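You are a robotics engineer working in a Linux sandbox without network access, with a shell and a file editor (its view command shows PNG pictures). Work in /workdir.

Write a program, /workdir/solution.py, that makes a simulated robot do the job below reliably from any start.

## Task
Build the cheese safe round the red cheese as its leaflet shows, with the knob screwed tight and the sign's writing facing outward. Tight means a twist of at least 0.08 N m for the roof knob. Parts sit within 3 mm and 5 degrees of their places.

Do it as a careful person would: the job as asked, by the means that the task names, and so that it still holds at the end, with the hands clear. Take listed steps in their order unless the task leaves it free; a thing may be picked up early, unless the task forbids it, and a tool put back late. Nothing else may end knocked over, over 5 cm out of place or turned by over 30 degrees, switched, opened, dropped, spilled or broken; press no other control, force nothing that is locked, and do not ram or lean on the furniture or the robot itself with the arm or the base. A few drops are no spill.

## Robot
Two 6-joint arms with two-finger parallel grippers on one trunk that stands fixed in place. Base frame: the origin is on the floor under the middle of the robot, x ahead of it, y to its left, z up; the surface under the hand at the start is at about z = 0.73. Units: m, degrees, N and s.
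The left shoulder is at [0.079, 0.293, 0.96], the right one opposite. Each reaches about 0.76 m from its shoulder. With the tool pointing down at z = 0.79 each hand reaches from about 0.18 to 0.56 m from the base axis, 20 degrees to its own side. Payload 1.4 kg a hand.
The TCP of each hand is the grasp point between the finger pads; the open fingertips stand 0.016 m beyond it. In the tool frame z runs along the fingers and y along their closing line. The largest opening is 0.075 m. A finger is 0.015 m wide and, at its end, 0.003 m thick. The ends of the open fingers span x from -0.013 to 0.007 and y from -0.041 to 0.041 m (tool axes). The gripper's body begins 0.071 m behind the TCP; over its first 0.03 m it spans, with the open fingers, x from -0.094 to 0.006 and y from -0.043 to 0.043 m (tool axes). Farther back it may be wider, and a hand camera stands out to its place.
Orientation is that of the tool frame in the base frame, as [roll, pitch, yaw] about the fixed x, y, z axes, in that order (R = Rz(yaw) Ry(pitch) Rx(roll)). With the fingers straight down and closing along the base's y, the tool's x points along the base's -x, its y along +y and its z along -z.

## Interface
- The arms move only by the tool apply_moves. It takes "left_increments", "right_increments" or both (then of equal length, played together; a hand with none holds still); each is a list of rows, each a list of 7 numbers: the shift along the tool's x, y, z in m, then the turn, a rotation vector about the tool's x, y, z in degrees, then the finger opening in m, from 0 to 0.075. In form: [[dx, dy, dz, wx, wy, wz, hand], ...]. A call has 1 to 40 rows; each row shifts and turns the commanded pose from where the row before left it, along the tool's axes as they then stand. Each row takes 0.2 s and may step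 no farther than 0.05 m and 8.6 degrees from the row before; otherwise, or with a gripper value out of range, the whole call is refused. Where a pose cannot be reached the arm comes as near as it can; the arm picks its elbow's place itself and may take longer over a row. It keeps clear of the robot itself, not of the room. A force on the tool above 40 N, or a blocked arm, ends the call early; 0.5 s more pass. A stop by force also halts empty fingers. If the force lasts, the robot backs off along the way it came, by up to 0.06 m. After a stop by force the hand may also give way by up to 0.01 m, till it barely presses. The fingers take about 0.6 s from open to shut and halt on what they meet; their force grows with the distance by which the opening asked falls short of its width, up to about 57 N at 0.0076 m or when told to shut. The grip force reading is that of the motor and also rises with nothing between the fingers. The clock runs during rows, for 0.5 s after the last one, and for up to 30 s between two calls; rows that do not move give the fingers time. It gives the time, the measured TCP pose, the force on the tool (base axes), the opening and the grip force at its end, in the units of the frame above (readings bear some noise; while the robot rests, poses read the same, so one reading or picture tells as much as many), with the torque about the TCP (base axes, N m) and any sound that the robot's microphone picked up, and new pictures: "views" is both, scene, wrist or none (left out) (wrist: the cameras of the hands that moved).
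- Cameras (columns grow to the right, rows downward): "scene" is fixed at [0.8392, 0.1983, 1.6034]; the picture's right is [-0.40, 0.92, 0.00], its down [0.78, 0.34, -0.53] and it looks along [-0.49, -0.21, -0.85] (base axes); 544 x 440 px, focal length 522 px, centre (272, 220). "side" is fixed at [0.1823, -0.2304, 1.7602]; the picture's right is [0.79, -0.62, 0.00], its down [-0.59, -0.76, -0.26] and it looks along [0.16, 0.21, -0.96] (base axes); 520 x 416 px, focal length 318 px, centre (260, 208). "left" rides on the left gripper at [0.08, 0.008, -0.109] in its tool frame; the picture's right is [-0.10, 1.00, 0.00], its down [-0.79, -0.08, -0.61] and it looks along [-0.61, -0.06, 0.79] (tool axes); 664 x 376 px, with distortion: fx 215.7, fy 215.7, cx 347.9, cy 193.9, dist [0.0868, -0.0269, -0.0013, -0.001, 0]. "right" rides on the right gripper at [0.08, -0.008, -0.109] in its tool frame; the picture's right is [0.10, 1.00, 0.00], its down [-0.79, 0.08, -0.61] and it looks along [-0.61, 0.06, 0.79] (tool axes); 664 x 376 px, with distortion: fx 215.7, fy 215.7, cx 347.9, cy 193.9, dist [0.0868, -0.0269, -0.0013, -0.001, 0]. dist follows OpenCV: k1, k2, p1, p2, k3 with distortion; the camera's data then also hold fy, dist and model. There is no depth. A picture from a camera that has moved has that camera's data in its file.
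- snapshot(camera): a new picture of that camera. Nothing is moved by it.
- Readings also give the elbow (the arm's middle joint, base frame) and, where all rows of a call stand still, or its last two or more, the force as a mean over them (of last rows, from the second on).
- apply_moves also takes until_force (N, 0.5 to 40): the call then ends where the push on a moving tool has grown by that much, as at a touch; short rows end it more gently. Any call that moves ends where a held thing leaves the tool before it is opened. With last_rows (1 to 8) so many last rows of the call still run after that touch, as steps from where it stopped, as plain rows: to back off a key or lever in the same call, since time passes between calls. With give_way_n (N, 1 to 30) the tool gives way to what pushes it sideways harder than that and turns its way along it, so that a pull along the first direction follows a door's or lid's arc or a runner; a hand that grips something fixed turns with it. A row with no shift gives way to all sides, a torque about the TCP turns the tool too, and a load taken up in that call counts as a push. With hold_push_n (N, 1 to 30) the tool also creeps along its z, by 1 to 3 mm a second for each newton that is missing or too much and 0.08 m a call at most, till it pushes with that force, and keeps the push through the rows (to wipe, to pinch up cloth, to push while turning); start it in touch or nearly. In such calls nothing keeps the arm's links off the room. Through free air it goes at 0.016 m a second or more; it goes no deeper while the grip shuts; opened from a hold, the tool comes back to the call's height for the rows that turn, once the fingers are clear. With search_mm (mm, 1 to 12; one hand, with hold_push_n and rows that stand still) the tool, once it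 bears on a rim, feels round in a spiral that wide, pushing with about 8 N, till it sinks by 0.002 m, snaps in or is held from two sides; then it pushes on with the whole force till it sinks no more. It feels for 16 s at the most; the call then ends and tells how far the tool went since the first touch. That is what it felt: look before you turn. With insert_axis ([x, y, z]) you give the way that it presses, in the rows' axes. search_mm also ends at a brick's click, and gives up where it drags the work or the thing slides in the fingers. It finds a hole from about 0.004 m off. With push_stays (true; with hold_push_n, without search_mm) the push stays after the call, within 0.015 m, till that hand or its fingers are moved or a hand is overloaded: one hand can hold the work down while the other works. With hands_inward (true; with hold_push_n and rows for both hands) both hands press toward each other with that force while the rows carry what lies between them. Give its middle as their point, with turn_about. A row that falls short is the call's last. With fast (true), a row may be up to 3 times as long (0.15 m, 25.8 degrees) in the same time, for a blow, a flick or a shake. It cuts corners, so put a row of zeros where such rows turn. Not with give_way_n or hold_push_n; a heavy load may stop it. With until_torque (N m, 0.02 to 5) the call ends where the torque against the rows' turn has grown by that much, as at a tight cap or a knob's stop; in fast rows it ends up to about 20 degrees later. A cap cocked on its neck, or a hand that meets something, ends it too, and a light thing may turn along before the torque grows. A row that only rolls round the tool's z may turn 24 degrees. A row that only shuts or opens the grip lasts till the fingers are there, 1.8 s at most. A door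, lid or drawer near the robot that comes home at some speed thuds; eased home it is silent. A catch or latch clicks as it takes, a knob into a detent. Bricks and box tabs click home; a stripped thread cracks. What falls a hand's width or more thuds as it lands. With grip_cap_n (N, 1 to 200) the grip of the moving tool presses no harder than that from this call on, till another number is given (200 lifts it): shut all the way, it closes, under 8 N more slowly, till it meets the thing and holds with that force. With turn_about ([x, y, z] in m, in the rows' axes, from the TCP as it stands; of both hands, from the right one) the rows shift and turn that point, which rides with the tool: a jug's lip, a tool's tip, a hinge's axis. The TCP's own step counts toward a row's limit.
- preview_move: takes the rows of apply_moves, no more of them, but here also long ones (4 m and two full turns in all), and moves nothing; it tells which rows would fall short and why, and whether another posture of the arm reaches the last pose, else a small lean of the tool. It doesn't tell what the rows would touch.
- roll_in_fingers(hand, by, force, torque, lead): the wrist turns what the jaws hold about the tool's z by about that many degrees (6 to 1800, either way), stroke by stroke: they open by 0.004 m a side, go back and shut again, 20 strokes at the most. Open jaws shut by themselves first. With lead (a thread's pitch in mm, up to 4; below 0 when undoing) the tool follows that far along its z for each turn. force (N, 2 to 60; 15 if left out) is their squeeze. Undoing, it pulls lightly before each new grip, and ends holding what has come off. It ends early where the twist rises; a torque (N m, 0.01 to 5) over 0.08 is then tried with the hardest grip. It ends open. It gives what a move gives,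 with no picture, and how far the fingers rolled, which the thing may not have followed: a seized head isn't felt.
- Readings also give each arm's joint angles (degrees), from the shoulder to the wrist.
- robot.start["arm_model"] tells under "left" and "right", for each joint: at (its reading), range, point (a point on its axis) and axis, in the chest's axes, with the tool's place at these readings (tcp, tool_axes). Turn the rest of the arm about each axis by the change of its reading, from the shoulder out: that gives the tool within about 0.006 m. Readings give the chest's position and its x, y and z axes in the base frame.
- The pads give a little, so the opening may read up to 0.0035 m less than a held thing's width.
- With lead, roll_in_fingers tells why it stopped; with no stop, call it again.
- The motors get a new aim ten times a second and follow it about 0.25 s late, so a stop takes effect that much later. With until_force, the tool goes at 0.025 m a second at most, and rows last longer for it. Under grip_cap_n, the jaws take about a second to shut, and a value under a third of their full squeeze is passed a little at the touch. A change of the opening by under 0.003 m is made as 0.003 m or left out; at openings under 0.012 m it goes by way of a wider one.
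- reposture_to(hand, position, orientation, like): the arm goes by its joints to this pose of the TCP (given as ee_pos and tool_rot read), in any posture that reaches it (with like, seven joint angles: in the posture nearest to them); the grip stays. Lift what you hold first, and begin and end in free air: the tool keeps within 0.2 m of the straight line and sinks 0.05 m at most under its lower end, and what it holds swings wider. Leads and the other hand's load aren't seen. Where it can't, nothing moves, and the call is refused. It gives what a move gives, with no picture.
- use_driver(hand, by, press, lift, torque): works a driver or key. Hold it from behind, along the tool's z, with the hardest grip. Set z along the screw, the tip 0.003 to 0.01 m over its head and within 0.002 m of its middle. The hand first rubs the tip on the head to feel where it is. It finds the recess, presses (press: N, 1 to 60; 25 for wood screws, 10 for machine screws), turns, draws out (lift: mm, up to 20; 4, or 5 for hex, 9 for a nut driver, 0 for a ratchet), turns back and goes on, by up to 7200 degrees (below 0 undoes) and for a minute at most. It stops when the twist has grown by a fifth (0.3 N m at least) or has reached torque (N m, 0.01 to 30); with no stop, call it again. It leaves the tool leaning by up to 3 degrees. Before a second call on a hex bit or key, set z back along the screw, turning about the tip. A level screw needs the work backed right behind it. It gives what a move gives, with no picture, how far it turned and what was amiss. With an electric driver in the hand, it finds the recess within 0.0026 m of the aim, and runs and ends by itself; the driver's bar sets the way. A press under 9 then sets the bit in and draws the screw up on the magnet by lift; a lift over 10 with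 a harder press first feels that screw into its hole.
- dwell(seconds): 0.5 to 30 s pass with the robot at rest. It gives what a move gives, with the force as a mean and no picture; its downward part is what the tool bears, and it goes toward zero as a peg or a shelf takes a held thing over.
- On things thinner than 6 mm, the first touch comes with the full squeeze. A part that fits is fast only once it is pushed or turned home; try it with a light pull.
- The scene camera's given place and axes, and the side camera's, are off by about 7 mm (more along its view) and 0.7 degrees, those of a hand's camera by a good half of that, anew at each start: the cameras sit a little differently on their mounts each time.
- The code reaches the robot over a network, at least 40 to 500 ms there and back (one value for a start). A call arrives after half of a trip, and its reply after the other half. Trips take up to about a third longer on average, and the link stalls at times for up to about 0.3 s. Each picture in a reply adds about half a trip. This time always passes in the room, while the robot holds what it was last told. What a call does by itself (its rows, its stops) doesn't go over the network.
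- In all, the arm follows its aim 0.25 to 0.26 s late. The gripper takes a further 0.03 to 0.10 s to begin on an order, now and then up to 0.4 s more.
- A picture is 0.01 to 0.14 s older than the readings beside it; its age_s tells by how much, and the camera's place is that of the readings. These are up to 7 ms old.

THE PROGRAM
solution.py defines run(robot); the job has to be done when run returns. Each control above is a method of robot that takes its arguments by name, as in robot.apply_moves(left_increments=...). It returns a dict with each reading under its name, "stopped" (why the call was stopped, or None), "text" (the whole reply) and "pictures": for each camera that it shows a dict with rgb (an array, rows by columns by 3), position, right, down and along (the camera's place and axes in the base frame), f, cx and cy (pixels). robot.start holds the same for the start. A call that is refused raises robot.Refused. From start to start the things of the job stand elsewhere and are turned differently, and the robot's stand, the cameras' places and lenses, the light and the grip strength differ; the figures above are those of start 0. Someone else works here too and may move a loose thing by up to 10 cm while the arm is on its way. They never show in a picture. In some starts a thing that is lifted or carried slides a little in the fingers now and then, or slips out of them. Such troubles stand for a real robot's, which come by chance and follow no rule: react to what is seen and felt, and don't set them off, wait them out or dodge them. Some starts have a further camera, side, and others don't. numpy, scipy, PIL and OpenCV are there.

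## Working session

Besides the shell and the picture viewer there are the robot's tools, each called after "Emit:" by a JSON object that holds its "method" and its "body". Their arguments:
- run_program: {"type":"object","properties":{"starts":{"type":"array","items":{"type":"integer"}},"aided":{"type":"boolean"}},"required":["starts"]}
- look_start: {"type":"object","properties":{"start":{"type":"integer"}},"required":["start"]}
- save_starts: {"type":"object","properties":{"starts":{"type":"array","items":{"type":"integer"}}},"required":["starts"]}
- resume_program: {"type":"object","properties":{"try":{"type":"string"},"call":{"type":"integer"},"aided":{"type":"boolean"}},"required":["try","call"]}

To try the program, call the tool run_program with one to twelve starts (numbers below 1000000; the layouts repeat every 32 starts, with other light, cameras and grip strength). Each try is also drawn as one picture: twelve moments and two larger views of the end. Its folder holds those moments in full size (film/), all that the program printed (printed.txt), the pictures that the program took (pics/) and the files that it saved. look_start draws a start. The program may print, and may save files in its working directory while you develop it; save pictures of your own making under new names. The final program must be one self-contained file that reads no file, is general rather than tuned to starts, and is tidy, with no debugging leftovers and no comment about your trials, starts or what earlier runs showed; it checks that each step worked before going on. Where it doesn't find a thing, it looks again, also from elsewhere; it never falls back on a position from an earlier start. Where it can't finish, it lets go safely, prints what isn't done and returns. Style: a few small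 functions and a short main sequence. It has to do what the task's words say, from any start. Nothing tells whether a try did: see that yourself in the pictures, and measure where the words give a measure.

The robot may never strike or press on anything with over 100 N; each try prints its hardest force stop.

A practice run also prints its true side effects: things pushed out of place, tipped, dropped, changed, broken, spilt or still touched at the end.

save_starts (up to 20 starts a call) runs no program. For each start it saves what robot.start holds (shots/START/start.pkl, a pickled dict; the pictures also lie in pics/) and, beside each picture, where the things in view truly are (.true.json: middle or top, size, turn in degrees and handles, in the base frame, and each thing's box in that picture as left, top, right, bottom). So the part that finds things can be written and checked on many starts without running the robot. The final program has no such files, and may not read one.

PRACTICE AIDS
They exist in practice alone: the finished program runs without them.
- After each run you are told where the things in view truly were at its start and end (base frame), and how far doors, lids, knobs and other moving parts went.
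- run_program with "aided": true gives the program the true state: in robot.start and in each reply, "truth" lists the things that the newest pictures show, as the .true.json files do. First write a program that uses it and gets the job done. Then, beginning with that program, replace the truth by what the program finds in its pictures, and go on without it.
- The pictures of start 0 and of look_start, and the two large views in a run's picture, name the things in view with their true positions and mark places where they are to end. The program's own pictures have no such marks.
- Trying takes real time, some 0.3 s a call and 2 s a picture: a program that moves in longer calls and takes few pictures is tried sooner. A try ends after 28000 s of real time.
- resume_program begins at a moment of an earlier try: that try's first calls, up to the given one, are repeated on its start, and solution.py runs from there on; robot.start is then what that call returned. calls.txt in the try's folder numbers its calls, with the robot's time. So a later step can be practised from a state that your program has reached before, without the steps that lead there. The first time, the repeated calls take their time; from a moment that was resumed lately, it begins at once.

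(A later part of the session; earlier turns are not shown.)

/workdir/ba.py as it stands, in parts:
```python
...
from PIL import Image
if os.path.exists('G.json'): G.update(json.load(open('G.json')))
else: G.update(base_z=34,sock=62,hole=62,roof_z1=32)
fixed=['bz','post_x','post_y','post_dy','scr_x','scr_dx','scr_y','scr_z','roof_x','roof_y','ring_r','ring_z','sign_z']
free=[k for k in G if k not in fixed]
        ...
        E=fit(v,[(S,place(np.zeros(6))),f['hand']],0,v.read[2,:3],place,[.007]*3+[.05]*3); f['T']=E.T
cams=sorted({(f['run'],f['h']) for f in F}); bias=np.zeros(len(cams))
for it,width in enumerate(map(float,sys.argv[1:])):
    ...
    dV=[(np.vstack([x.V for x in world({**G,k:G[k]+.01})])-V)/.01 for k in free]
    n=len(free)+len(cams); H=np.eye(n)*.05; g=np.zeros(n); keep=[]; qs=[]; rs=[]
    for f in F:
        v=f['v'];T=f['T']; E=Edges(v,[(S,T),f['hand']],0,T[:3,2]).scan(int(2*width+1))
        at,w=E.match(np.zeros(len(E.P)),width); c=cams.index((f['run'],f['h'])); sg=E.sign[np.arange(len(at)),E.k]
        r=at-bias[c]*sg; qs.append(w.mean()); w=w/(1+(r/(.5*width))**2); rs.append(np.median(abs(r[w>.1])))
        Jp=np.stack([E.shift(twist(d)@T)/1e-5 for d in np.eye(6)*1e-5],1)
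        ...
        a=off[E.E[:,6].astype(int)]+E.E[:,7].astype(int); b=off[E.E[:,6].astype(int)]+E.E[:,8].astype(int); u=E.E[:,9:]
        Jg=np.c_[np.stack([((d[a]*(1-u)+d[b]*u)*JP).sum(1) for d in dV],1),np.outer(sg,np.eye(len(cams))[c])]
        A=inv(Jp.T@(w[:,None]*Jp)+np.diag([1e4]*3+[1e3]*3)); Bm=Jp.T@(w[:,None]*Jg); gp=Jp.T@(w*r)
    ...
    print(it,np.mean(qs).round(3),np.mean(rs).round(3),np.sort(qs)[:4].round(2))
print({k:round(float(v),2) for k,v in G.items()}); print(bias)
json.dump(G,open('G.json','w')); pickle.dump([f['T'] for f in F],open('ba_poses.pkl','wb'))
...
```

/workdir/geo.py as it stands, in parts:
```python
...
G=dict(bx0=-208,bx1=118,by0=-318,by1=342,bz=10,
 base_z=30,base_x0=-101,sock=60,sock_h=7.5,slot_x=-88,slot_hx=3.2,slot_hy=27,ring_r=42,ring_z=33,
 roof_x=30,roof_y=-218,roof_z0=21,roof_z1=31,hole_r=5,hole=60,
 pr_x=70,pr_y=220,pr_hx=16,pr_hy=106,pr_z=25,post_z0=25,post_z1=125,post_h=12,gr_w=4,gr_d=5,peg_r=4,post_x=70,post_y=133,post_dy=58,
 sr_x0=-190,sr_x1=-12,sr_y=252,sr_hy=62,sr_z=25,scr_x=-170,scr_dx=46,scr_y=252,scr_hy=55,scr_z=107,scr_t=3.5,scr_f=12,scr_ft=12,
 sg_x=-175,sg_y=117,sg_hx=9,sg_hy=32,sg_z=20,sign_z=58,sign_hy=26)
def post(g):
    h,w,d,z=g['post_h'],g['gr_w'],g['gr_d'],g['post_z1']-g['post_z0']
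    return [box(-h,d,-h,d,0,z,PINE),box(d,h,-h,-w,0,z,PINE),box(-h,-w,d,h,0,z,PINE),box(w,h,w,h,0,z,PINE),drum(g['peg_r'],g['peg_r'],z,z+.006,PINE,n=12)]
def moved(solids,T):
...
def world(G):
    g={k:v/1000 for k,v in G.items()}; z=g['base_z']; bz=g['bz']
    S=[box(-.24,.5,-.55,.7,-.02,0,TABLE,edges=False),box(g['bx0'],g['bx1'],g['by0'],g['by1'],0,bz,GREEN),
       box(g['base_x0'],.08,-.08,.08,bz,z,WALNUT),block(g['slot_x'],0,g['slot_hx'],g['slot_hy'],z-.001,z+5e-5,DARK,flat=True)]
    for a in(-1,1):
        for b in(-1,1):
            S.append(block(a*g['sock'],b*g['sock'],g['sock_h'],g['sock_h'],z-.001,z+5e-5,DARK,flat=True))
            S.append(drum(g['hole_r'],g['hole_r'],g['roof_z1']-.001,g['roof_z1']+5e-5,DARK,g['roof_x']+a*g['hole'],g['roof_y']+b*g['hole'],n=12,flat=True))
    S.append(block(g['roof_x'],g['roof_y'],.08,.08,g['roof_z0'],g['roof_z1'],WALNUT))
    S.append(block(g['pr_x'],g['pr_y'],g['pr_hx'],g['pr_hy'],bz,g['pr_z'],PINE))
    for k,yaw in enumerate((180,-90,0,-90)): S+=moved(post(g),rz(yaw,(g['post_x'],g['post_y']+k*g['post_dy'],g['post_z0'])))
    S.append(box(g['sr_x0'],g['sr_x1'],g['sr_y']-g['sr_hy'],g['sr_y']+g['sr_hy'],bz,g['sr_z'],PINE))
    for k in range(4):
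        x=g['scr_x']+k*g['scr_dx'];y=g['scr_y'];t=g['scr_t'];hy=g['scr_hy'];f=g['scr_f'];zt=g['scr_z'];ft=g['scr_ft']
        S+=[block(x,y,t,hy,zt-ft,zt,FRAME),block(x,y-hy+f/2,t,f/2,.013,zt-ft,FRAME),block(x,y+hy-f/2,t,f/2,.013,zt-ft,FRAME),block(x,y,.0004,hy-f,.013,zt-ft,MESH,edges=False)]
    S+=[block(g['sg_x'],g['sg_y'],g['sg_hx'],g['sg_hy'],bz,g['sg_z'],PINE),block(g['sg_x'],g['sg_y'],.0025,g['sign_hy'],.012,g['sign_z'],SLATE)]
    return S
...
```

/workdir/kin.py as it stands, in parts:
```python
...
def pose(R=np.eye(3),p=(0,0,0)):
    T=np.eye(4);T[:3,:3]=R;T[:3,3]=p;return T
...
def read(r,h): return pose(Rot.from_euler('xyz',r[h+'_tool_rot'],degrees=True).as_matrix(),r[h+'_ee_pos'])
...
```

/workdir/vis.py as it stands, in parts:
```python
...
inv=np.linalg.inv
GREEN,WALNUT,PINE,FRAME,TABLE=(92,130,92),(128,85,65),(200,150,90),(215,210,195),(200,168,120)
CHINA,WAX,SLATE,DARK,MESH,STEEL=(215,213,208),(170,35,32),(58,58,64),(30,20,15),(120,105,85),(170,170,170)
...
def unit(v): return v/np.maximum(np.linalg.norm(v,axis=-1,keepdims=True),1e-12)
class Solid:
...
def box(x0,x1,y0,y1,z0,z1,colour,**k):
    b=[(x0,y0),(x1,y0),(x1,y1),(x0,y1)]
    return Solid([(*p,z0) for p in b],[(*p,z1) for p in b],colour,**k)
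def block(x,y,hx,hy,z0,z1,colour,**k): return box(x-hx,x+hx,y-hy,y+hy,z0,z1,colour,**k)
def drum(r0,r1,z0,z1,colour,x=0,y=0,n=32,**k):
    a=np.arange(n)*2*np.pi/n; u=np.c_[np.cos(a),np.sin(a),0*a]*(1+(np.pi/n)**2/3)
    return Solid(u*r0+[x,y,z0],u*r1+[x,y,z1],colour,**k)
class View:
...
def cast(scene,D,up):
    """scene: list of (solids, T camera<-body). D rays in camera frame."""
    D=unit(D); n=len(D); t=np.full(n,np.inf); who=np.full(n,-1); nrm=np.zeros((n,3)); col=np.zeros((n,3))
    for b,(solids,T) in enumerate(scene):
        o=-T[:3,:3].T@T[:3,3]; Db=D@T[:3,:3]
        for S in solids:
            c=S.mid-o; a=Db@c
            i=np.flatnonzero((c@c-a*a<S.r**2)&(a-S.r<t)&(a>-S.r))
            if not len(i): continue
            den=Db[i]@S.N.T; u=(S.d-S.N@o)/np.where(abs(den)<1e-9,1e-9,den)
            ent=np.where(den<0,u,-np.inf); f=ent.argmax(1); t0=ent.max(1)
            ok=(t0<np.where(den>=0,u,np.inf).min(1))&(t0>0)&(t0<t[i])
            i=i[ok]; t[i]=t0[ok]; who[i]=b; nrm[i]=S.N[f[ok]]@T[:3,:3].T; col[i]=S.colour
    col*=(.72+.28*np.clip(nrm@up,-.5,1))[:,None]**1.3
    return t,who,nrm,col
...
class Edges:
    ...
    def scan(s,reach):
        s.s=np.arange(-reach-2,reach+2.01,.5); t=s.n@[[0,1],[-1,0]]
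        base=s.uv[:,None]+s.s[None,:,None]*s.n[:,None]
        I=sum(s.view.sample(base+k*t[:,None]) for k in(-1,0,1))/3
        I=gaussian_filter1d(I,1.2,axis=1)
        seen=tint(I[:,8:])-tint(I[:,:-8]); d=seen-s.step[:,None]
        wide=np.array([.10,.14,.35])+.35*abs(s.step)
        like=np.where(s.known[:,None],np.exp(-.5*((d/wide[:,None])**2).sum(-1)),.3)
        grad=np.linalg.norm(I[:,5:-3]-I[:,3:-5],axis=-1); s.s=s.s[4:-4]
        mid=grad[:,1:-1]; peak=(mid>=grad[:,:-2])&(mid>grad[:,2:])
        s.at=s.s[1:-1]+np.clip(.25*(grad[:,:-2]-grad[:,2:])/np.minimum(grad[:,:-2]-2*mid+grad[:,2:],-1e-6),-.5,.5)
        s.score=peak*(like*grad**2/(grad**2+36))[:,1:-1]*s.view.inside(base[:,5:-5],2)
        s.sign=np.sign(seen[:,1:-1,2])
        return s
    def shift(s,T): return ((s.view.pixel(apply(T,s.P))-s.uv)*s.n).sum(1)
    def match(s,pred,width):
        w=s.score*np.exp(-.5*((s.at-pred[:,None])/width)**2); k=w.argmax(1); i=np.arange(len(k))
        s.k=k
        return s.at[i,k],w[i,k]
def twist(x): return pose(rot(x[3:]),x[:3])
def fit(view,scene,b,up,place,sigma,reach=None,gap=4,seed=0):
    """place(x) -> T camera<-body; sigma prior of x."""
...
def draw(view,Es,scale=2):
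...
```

View /workdir/v/a.png

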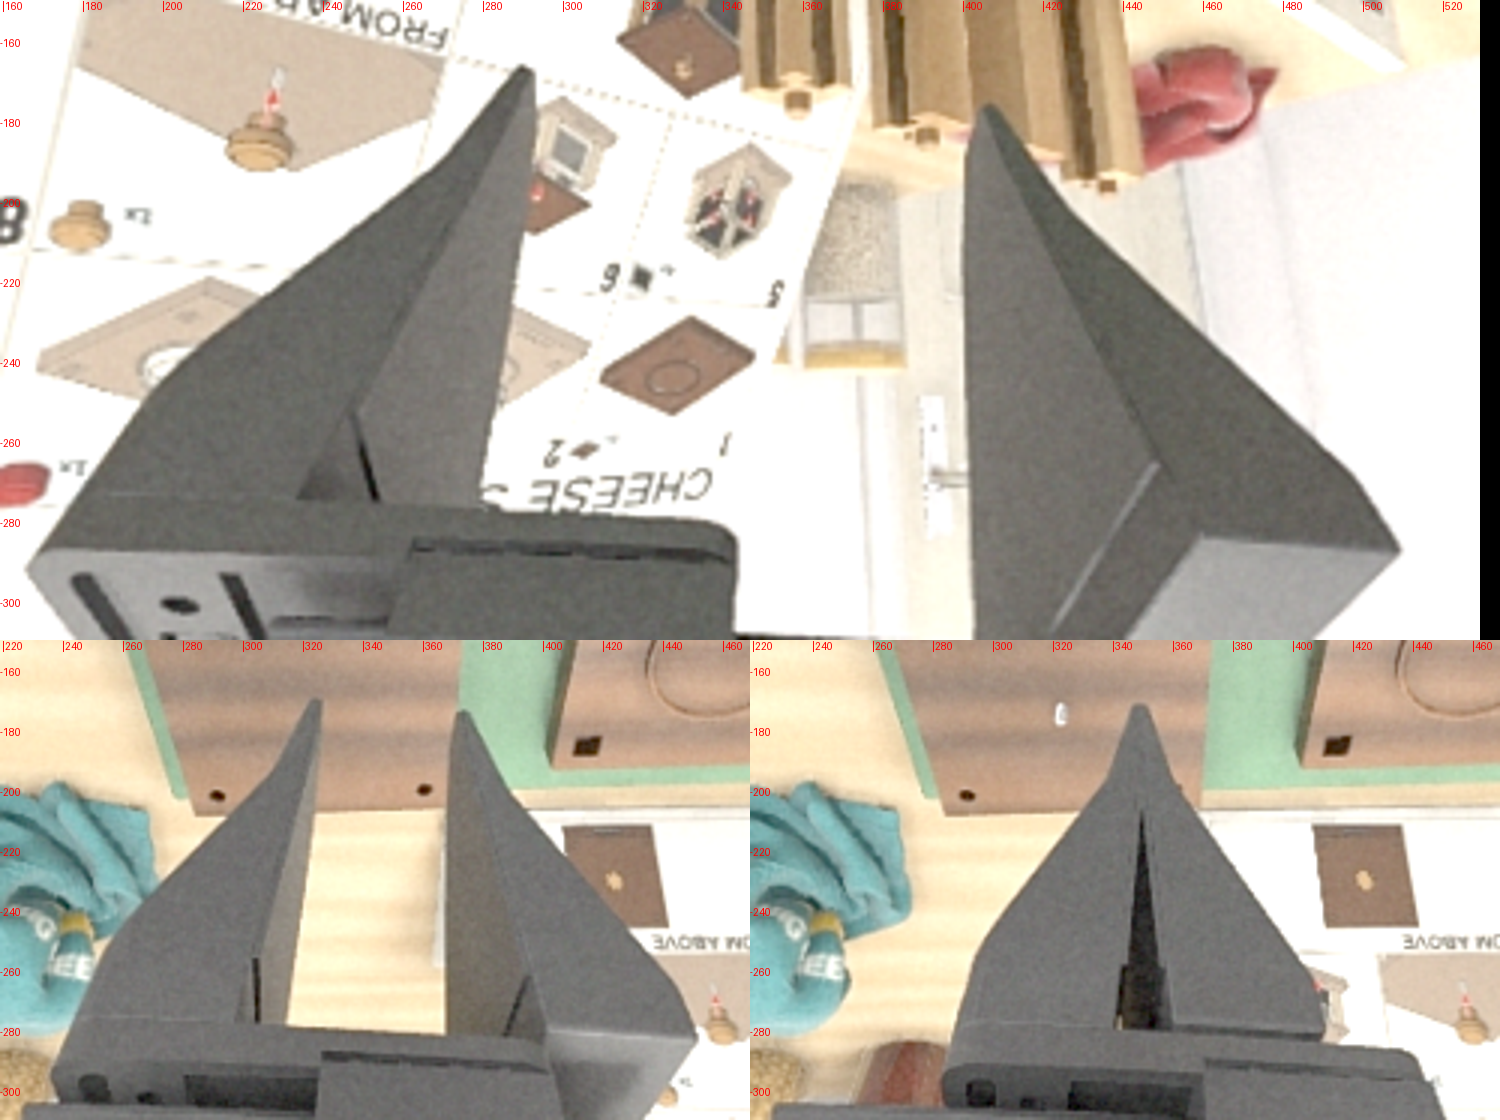

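```bash
cd /workdir; export OMP_NUM_THREADS=1; python3 - <<'E'
t=open('vis.py').read()
t=t.replace("col=np.zeros((n,3))","col=np.tile([170.,155,135],(n,1))")
t=t.replace("""wide=np.array([.10,.14,.35])+.35*abs(s.step)
        like=np.where(s.known[:,None],np.exp(-.5*((d/wide[:,None])**2).sum(-1)),.3)""","""wide=(np.array([.10,.14,.35])+.35*abs(s.step))*np.where(s.known[:,None],1,[3,3,1.2])
        like=np.exp(-.5*((d/wide[:,None])**2).sum(-1))""")
open('vis.py','w').write(t)
E
cat > baf.py <<'E'
from geo import *
from kin import *
import sys,json,os
from PIL import Image
H0=dict(z0=16,f0=2,b0=-7,i0=0,o0=2.5, z1=9,f1=6,b1=-13,i1=0,o1=4, z2=-9,f2=6,b2=-22,i2=0,o2=7, z3=-47,f3=6,b3=-55,i3=2,o3=23, z4=-63,f4=6,b4=-70,i4=3,o4=25)
if os.path.exists('H.json'): H0.update(json.load(open('H.json')))
def fingers(H,op):
    g={k:v/1000 for k,v in H.items()}; S=[]
    for s in(-1,1):
        cut=[[(x,s*(op/2+y),g[f'z{k}']) for x,y in((g[f'b{k}'],g[f'i{k}']),(g[f'f{k}'],g[f'i{k}']),(g[f'f{k}'],g[f'o{k}']),(g[f'b{k}'],g[f'o{k}']))] for k in range(5)]
        S+=[Solid(a,b,(62,62,64)) for a,b in zip(cut,cut[1:])]
    return S+[box(-.094,.008,-.05,.05,-.2,-.060,(62,62,64),edges=False)]
def X0(h):
    s=1 if h=='left' else -1
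    al=unit(np.array([-.6091,-.0597*s,.7909])); ri=np.array([-.0985*s,.995,0]); ri=unit(ri-al*(ri@al))
    return pose(np.c_[ri,np.cross(al,ri),al],[.0801,.008*s,-.1092])
if __name__=='__main__':
  F=[];xs=[]
  for i in range(32):
    s=pickle.load(open(f'shots/{i}/start.pkl','rb'))
    for h in('left','right'):
        F.append(dict(c=(i,h),v=View(s['pictures'][h]),op=s[h+'_grip_width'])); xs.append(Rot.from_matrix((inv(X0(h))@inv(read(s,h))@F[-1]['v'].read)[:3,:3]).as_rotvec(degrees=True)*([1,1,1] if h=='left' else [1,-1,-1]))
  print('X0 check',np.mean(xs,0))
  for n in (0,6,21):
    s,L=pickle.load(open(f'runs/005_start{n}/log.pkl','rb'))
    for i in (2,3,4,5,25,26,27,28,7,35):
        h,B,r=L[i]; F+=[dict(c=(n,h),v=View(r['pictures'][h]),op=r[h+'_grip_width'])]
  H=dict(H0); fixed=['z0','i0','i1','z1','z4']; free=[k for k in H if k not in fixed]
  cams=sorted({f['c'] for f in F}); sig=np.array([.0025]*3+[.005]*3)
  X=pickle.load(open('X.pkl','rb')) if os.path.exists('X.pkl') else {}
  for f in F:
    if f['c'] not in X:
        place=lambda x:inv(X0(f['c'][1])@twist(x)); X[f['c']]=fit(f['v'],[(fingers(H,f['op']),place(np.zeros(6)))],0,np.zeros(3),place,sig,gap=3).x
  for width in map(float,sys.argv[1:]):
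    n=len(free); HH=np.eye(n)*.3; g=np.zeros(n); keep={}; qs=[]; cache={}
    acc={c:[np.diag(1/sig**2),np.zeros((6,n)),-X[c]/sig**2] for c in cams}
    for f in F:
        op=round(f['op'],4)
        if op not in cache:
            S=fingers(H,op);V=np.vstack([x.V for x in S]); cache[op]=S,[(np.vstack([x.V for x in fingers({**H,k:H[k]+.01},op)])-V)/.01 for k in free]
        S,dV=cache[op]; off=np.cumsum([0]+[len(x.V) for x in S]); c=f['c']; place=lambda x:inv(X0(c[1])@twist(x)); T=place(X[c])
        E=Edges(f['v'],[(S,T)],0,np.zeros(3),3).scan(int(2*width+1))
        at,w=E.match(np.zeros(len(E.P)),width); r=at+.12*E.sign[np.arange(len(at)),E.k]; w=w*np.where(E.known,.3,1); qs.append(w.mean()); w=w/(1+(r/(.5*width))**2)
        Jp=np.stack([E.shift(place(X[c]+d))/1e-5 for d in np.eye(6)*1e-5],1); JP=np.stack([E.shift(T@pose(p=d))/1e-5 for d in np.eye(3)*1e-5],1)
        a=off[E.E[:,6].astype(int)]+E.E[:,7].astype(int); b=off[E.E[:,6].astype(int)]+E.E[:,8].astype(int); u=E.E[:,9:]
        Jg=np.stack([((d[a]*(1-u)+d[b]*u)*JP).sum(1) for d in dV],1)
        acc[c][0]+=Jp.T@(w[:,None]*Jp); acc[c][1]+=Jp.T@(w[:,None]*Jg); acc[c][2]+=Jp.T@(w*r); HH+=Jg.T@(w[:,None]*Jg); g+=Jg.T@(w*r)
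    for c,(A,B,gp) in acc.items(): HH-=B.T@inv(A)@B; g-=B.T@inv(A)@gp
    d=np.linalg.solve(HH,g)
    for k,x in zip(free,d): H[k]+=x
    for c,(A,B,gp) in acc.items(): X[c]=X[c]+inv(A)@(gp-B@d)
    print(width,np.mean(qs).round(3),np.sort(qs)[:4].round(2))
  print({k:round(float(v),1) for k,v in H.items()}); xs=np.array(list(X.values()))*([1000]*3+[57.3]*3); print(xs.mean(0),xs.std(0))
  for n in(0,6,21): print(n,[(X[n,h]*([1000]*3+[57.3]*3)).round(1) for h in('left','right')])
  json.dump(H,open('H.json','w')); pickle.dump(X,open('X.pkl','wb'))
  ims=[]
  for f in (F[3],F[10],F[70],F[-2]):
    place=lambda x:inv(X0(f['c'][1])@twist(x)); E=fit(f['v'],[(fingers(H,f['op']),place(np.zeros(6)))],0,np.zeros(3),place,sig,gap=3); ims.append(draw(f['v'],[E],2.4)[340:760,380:1280])
  Image.fromarray(np.vstack([np.hstack(ims[:2]),np.hstack(ims[2:])])).save('v/a.png')
E
time python3 baf.py 4 4 3 3 2 2 1.5 1.5 1 1 1
```

```text
X0 check [ 0.0115 -0.0004 -0.0499]
4.0 0.513 [0.4  0.45 0.45 0.45]
4.0 0.517 [0.41 0.46 0.46 0.46]
3.0 0.514 [0.4  0.44 0.45 0.45]
3.0 0.51 [0.4  0.44 0.45 0.46]
2.0 0.497 [0.39 0.42 0.44 0.44]
2.0 0.5 [0.4  0.42 0.45 0.45]
1.5 0.486 [0.39 0.39 0.43 0.43]
1.5 0.486 [0.39 0.39 0.43 0.43]
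1.0 0.464 [0.35 0.37 0.41 0.41]
1.0 0.467 [0.35 0.37 0.41 0.41]
1.0 0.471 [0.35 0.37 0.41 0.42]
{'z0': 16.0, 'f0': 5.2, 'b0': -4.2, 'i0': 0.0, 'o0': 2.6, 'z1': 9.0, 'f1': 5.6, 'b1': -12.1, 'i1': 0.0, 'o1': 4.0, 'z2': -9.4, 'f2': 5.1, 'b2': -27.6, 'i2': 0.5, 'o2': 7.3, 'z3': -51.9, 'f3': 6.0, 'b3': -65.4, 'i3': 3.3, 'o3': 23.9, 'z4': -63.0, 'f4': 7.5, 'b4': -70.0, 'i4': 1.8, 'o4': 23.7}
[ 0.5687 -0.308   0.4102 -0.0101  0.0402  0.0323] [2.2889 2.2937 3.8084 0.1221 0.1329 0.1625]
0 [array([ 2. ,  1.6, -3.7,  0.1, -0.2, -0.1]), array([-0.5, -1.4, -1.2,  0.1, -0.2,  0.1])]
6 [array([ 3.1, -1.7, -5. ,  0.2,  0.3,  0.1]), array([ 2.6,  1.1,  2.8, -0.3, -0.2, -0.2])]
21 [array([-0.2, -0.5, -1.8,  0.1,  0.5,  0.1]), array([-0.2,  1.1,  5.5,  0. ,  0.1, -0.2])]
real	0m25.101s
user	0m24.132s
sys	0m0.848s
```

View /workdir/v/a.png

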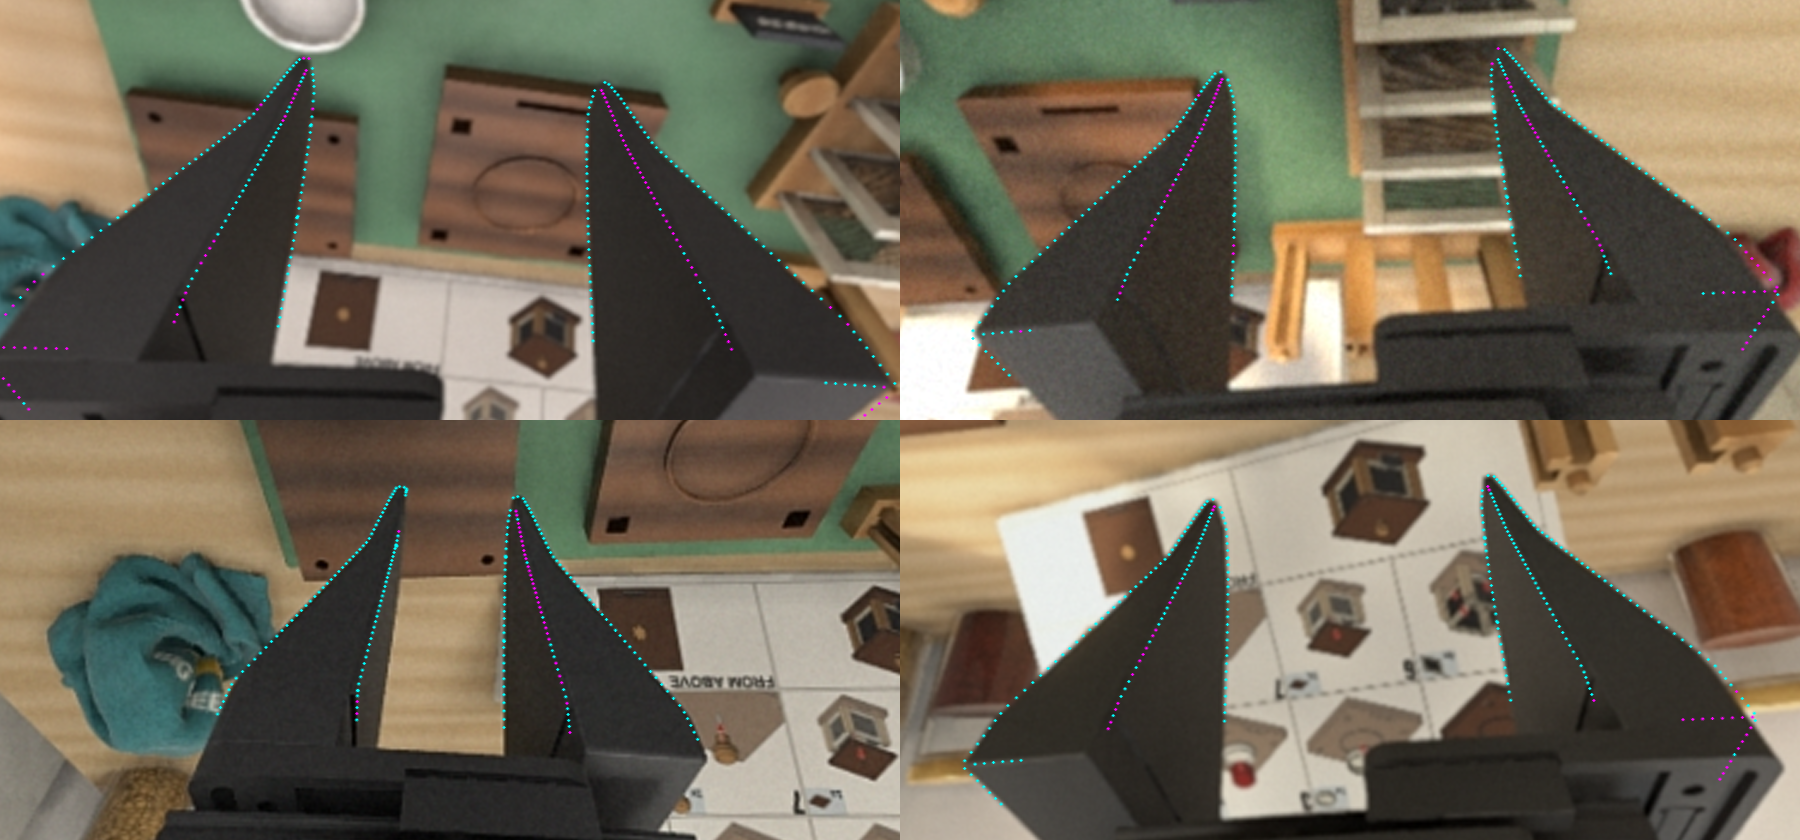

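```bash
cd /workdir; export OMP_NUM_THREADS=1; python3 - <<'E'
t=open('geo.py').read()
t=t.replace("sign_hy=26)","sign_hy=26,peg_o=0,peg_h=8,ring_ri=39,stud_r=3,roof_h=80,base_h=80,base_x1=80)")
t=t.replace("drum(g['peg_r'],g['peg_r'],z,z+.006,PINE,n=12)","drum(g['peg_r'],g['peg_r'],z,z+g['peg_h'],PINE,-g['peg_o'],-g['peg_o'],n=12)")
t=t.replace("box(g['base_x0'],.08,-.08,.08,bz,z,WALNUT)","box(g['base_x0'],g['base_x1'],-g['base_h'],g['base_h'],bz,z,WALNUT)")
t=t.replace("block(g['roof_x'],g['roof_y'],.08,.08,","block(g['roof_x'],g['roof_y'],g['roof_h'],g['roof_h'],")
t=t.replace("    S.append(block(g['pr_x']","    S+=[drum(g['ring_r'],g['ring_r'],z,g['ring_z'],WALNUT),drum(g['stud_r'],g['stud_r'],g['roof_z1'],.046,STEEL,g['roof_x'],g['roof_y'],n=12)]\n    S.append(block(g['pr_x']")
open('geo.py','w').write(t)
t=open('ba.py').read()
t=t.replace("'roof_x','roof_y','ring_r','ring_z',","'ring_ri',").replace("if os.path.exists('G.json'): G.update(json.load(open('G.json')))","if os.path.exists('G.json'): G.update(json.load(open('G.json'))); G['ring_z']=max(G['ring_z'],36)")
t=t.replace("bias=np.zeros(len(cams))","bias=np.zeros(len(cams)*4); NC=len(cams)")
t=t.replace("n=len(free)+len(cams)","n=len(free)+len(cams)*4")
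t=t.replace("qs.append(w.mean()); w=w/(1+(r/(.5*width))**2);","qs.append(w.mean()); w=w/(1+(r/(.5*width))**2)*(1 if w.mean()>.25 else .11);")
t=t.replace("v=f['v'];T=f['T'];","v=f['v'];T=f['T']; c=cams.index((f['run'],f['h'])); v.f=215.7+bias[NC+c]; v.c=np.array([347.4+bias[2*NC+c],193.4+bias[3*NC+c]]);")
t=t.replace("np.outer(sg,np.eye(len(cams))[c])]","np.outer(sg,np.eye(NC)[c]),*[np.outer(u_,np.eye(NC)[c]) for u_ in (((E.uv-v.c)*E.n).sum(1)/v.f,E.n[:,0],E.n[:,1])]]")
t=t.replace("print(bias)","print(bias.reshape(4,-1))").replace("np.median(abs(r[w>.1]))","np.median(abs(r[w>.01]))")
open('ba.py','w').write(t)
E
time python3 ba.py 3 2 2 1.5 1.5 1.2 1 1 1 1
```

```text
0 0.452 0.234 [0.21 0.22 0.24 0.25]
1 0.441 0.182 [0.18 0.19 0.21 0.21]
2 0.441 0.173 [0.18 0.19 0.21 0.21]
3 0.433 0.163 [0.16 0.16 0.19 0.19]
4 0.433 0.16 [0.16 0.16 0.18 0.19]
5 0.426 0.155 [0.14 0.14 0.16 0.17]
6 0.419 0.149 [0.12 0.13 0.15 0.15]
7 0.419 0.148 [0.12 0.13 0.15 0.15]
8 0.419 0.148 [0.12 0.13 0.14 0.15]
9 0.419 0.147 [0.12 0.13 0.14 0.15]
{'bx0': -207.35, 'bx1': 116.78, 'by0': -317.19, 'by1': 341.66, 'bz': 10.0, 'base_z': 34.21, 'base_x0': -100.88, 'sock': 61.98, 'sock_h': 7.42, 'slot_x': -89.03, 'slot_hx': 3.17, 'slot_hy': 27.02, 'ring_r': 43.45, 'ring_z': 39.18, 'roof_x': 29.96, 'roof_y': -217.98, 'roof_z0': 21.57, 'roof_z1': 33.38, 'hole_r': 4.97, 'hole': 62.98, 'pr_x': 70.24, 'pr_y': 220.08, 'pr_hx': 17.92, 'pr_hy': 104.94, 'pr_z': 27.7, 'post_z0': 24.3, 'post_z1': 123.12, 'post_h': 11.85, 'gr_w': 4.25, 'gr_d': 5.94, 'peg_r': 3.91, 'post_x': 70.0, 'post_y': 133.0, 'post_dy': 58.0, 'sr_x0': -186.79, 'sr_x1': -15.06, 'sr_y': 251.93, 'sr_hy': 64.85, 'sr_z': 29.89, 'scr_x': -170.0, 'scr_dx': 46.0, 'scr_y': 252.0, 'scr_hy': 54.65, 'scr_z': 107.0, 'scr_t': 3.33, 'scr_f': 13.4, 'scr_ft': 13.33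, 'sg_x': -174.92, 'sg_y': 117.02, 'sg_hx': 9.83, 'sg_hy': 31.85, 'sg_z': 22.09, 'sign_z': 58.0, 'sign_hy': 26.08, 'peg_o': 0.97, 'peg_h': 6.25, 'ring_ri': 39.0, 'stud_r': 2.36, 'roof_h': 79.99, 'base_h': 79.94, 'base_x1': 79.86}
[[-0.2041 -0.0578 -0.1493 -0.1341 -0.0682 -0.138 ]
 [ 0.0718  0.222  -0.0072 -0.2768  0.0894  0.1135]
 [-0.0027  0.0579 -0.0122  0.11    0.0169  0.2068]
 [ 0.1701  0.2428  0.1732 -0.1173  0.2346  0.1065]]
real	0m52.087s
user	0m50.739s
sys	0m1.297s
```

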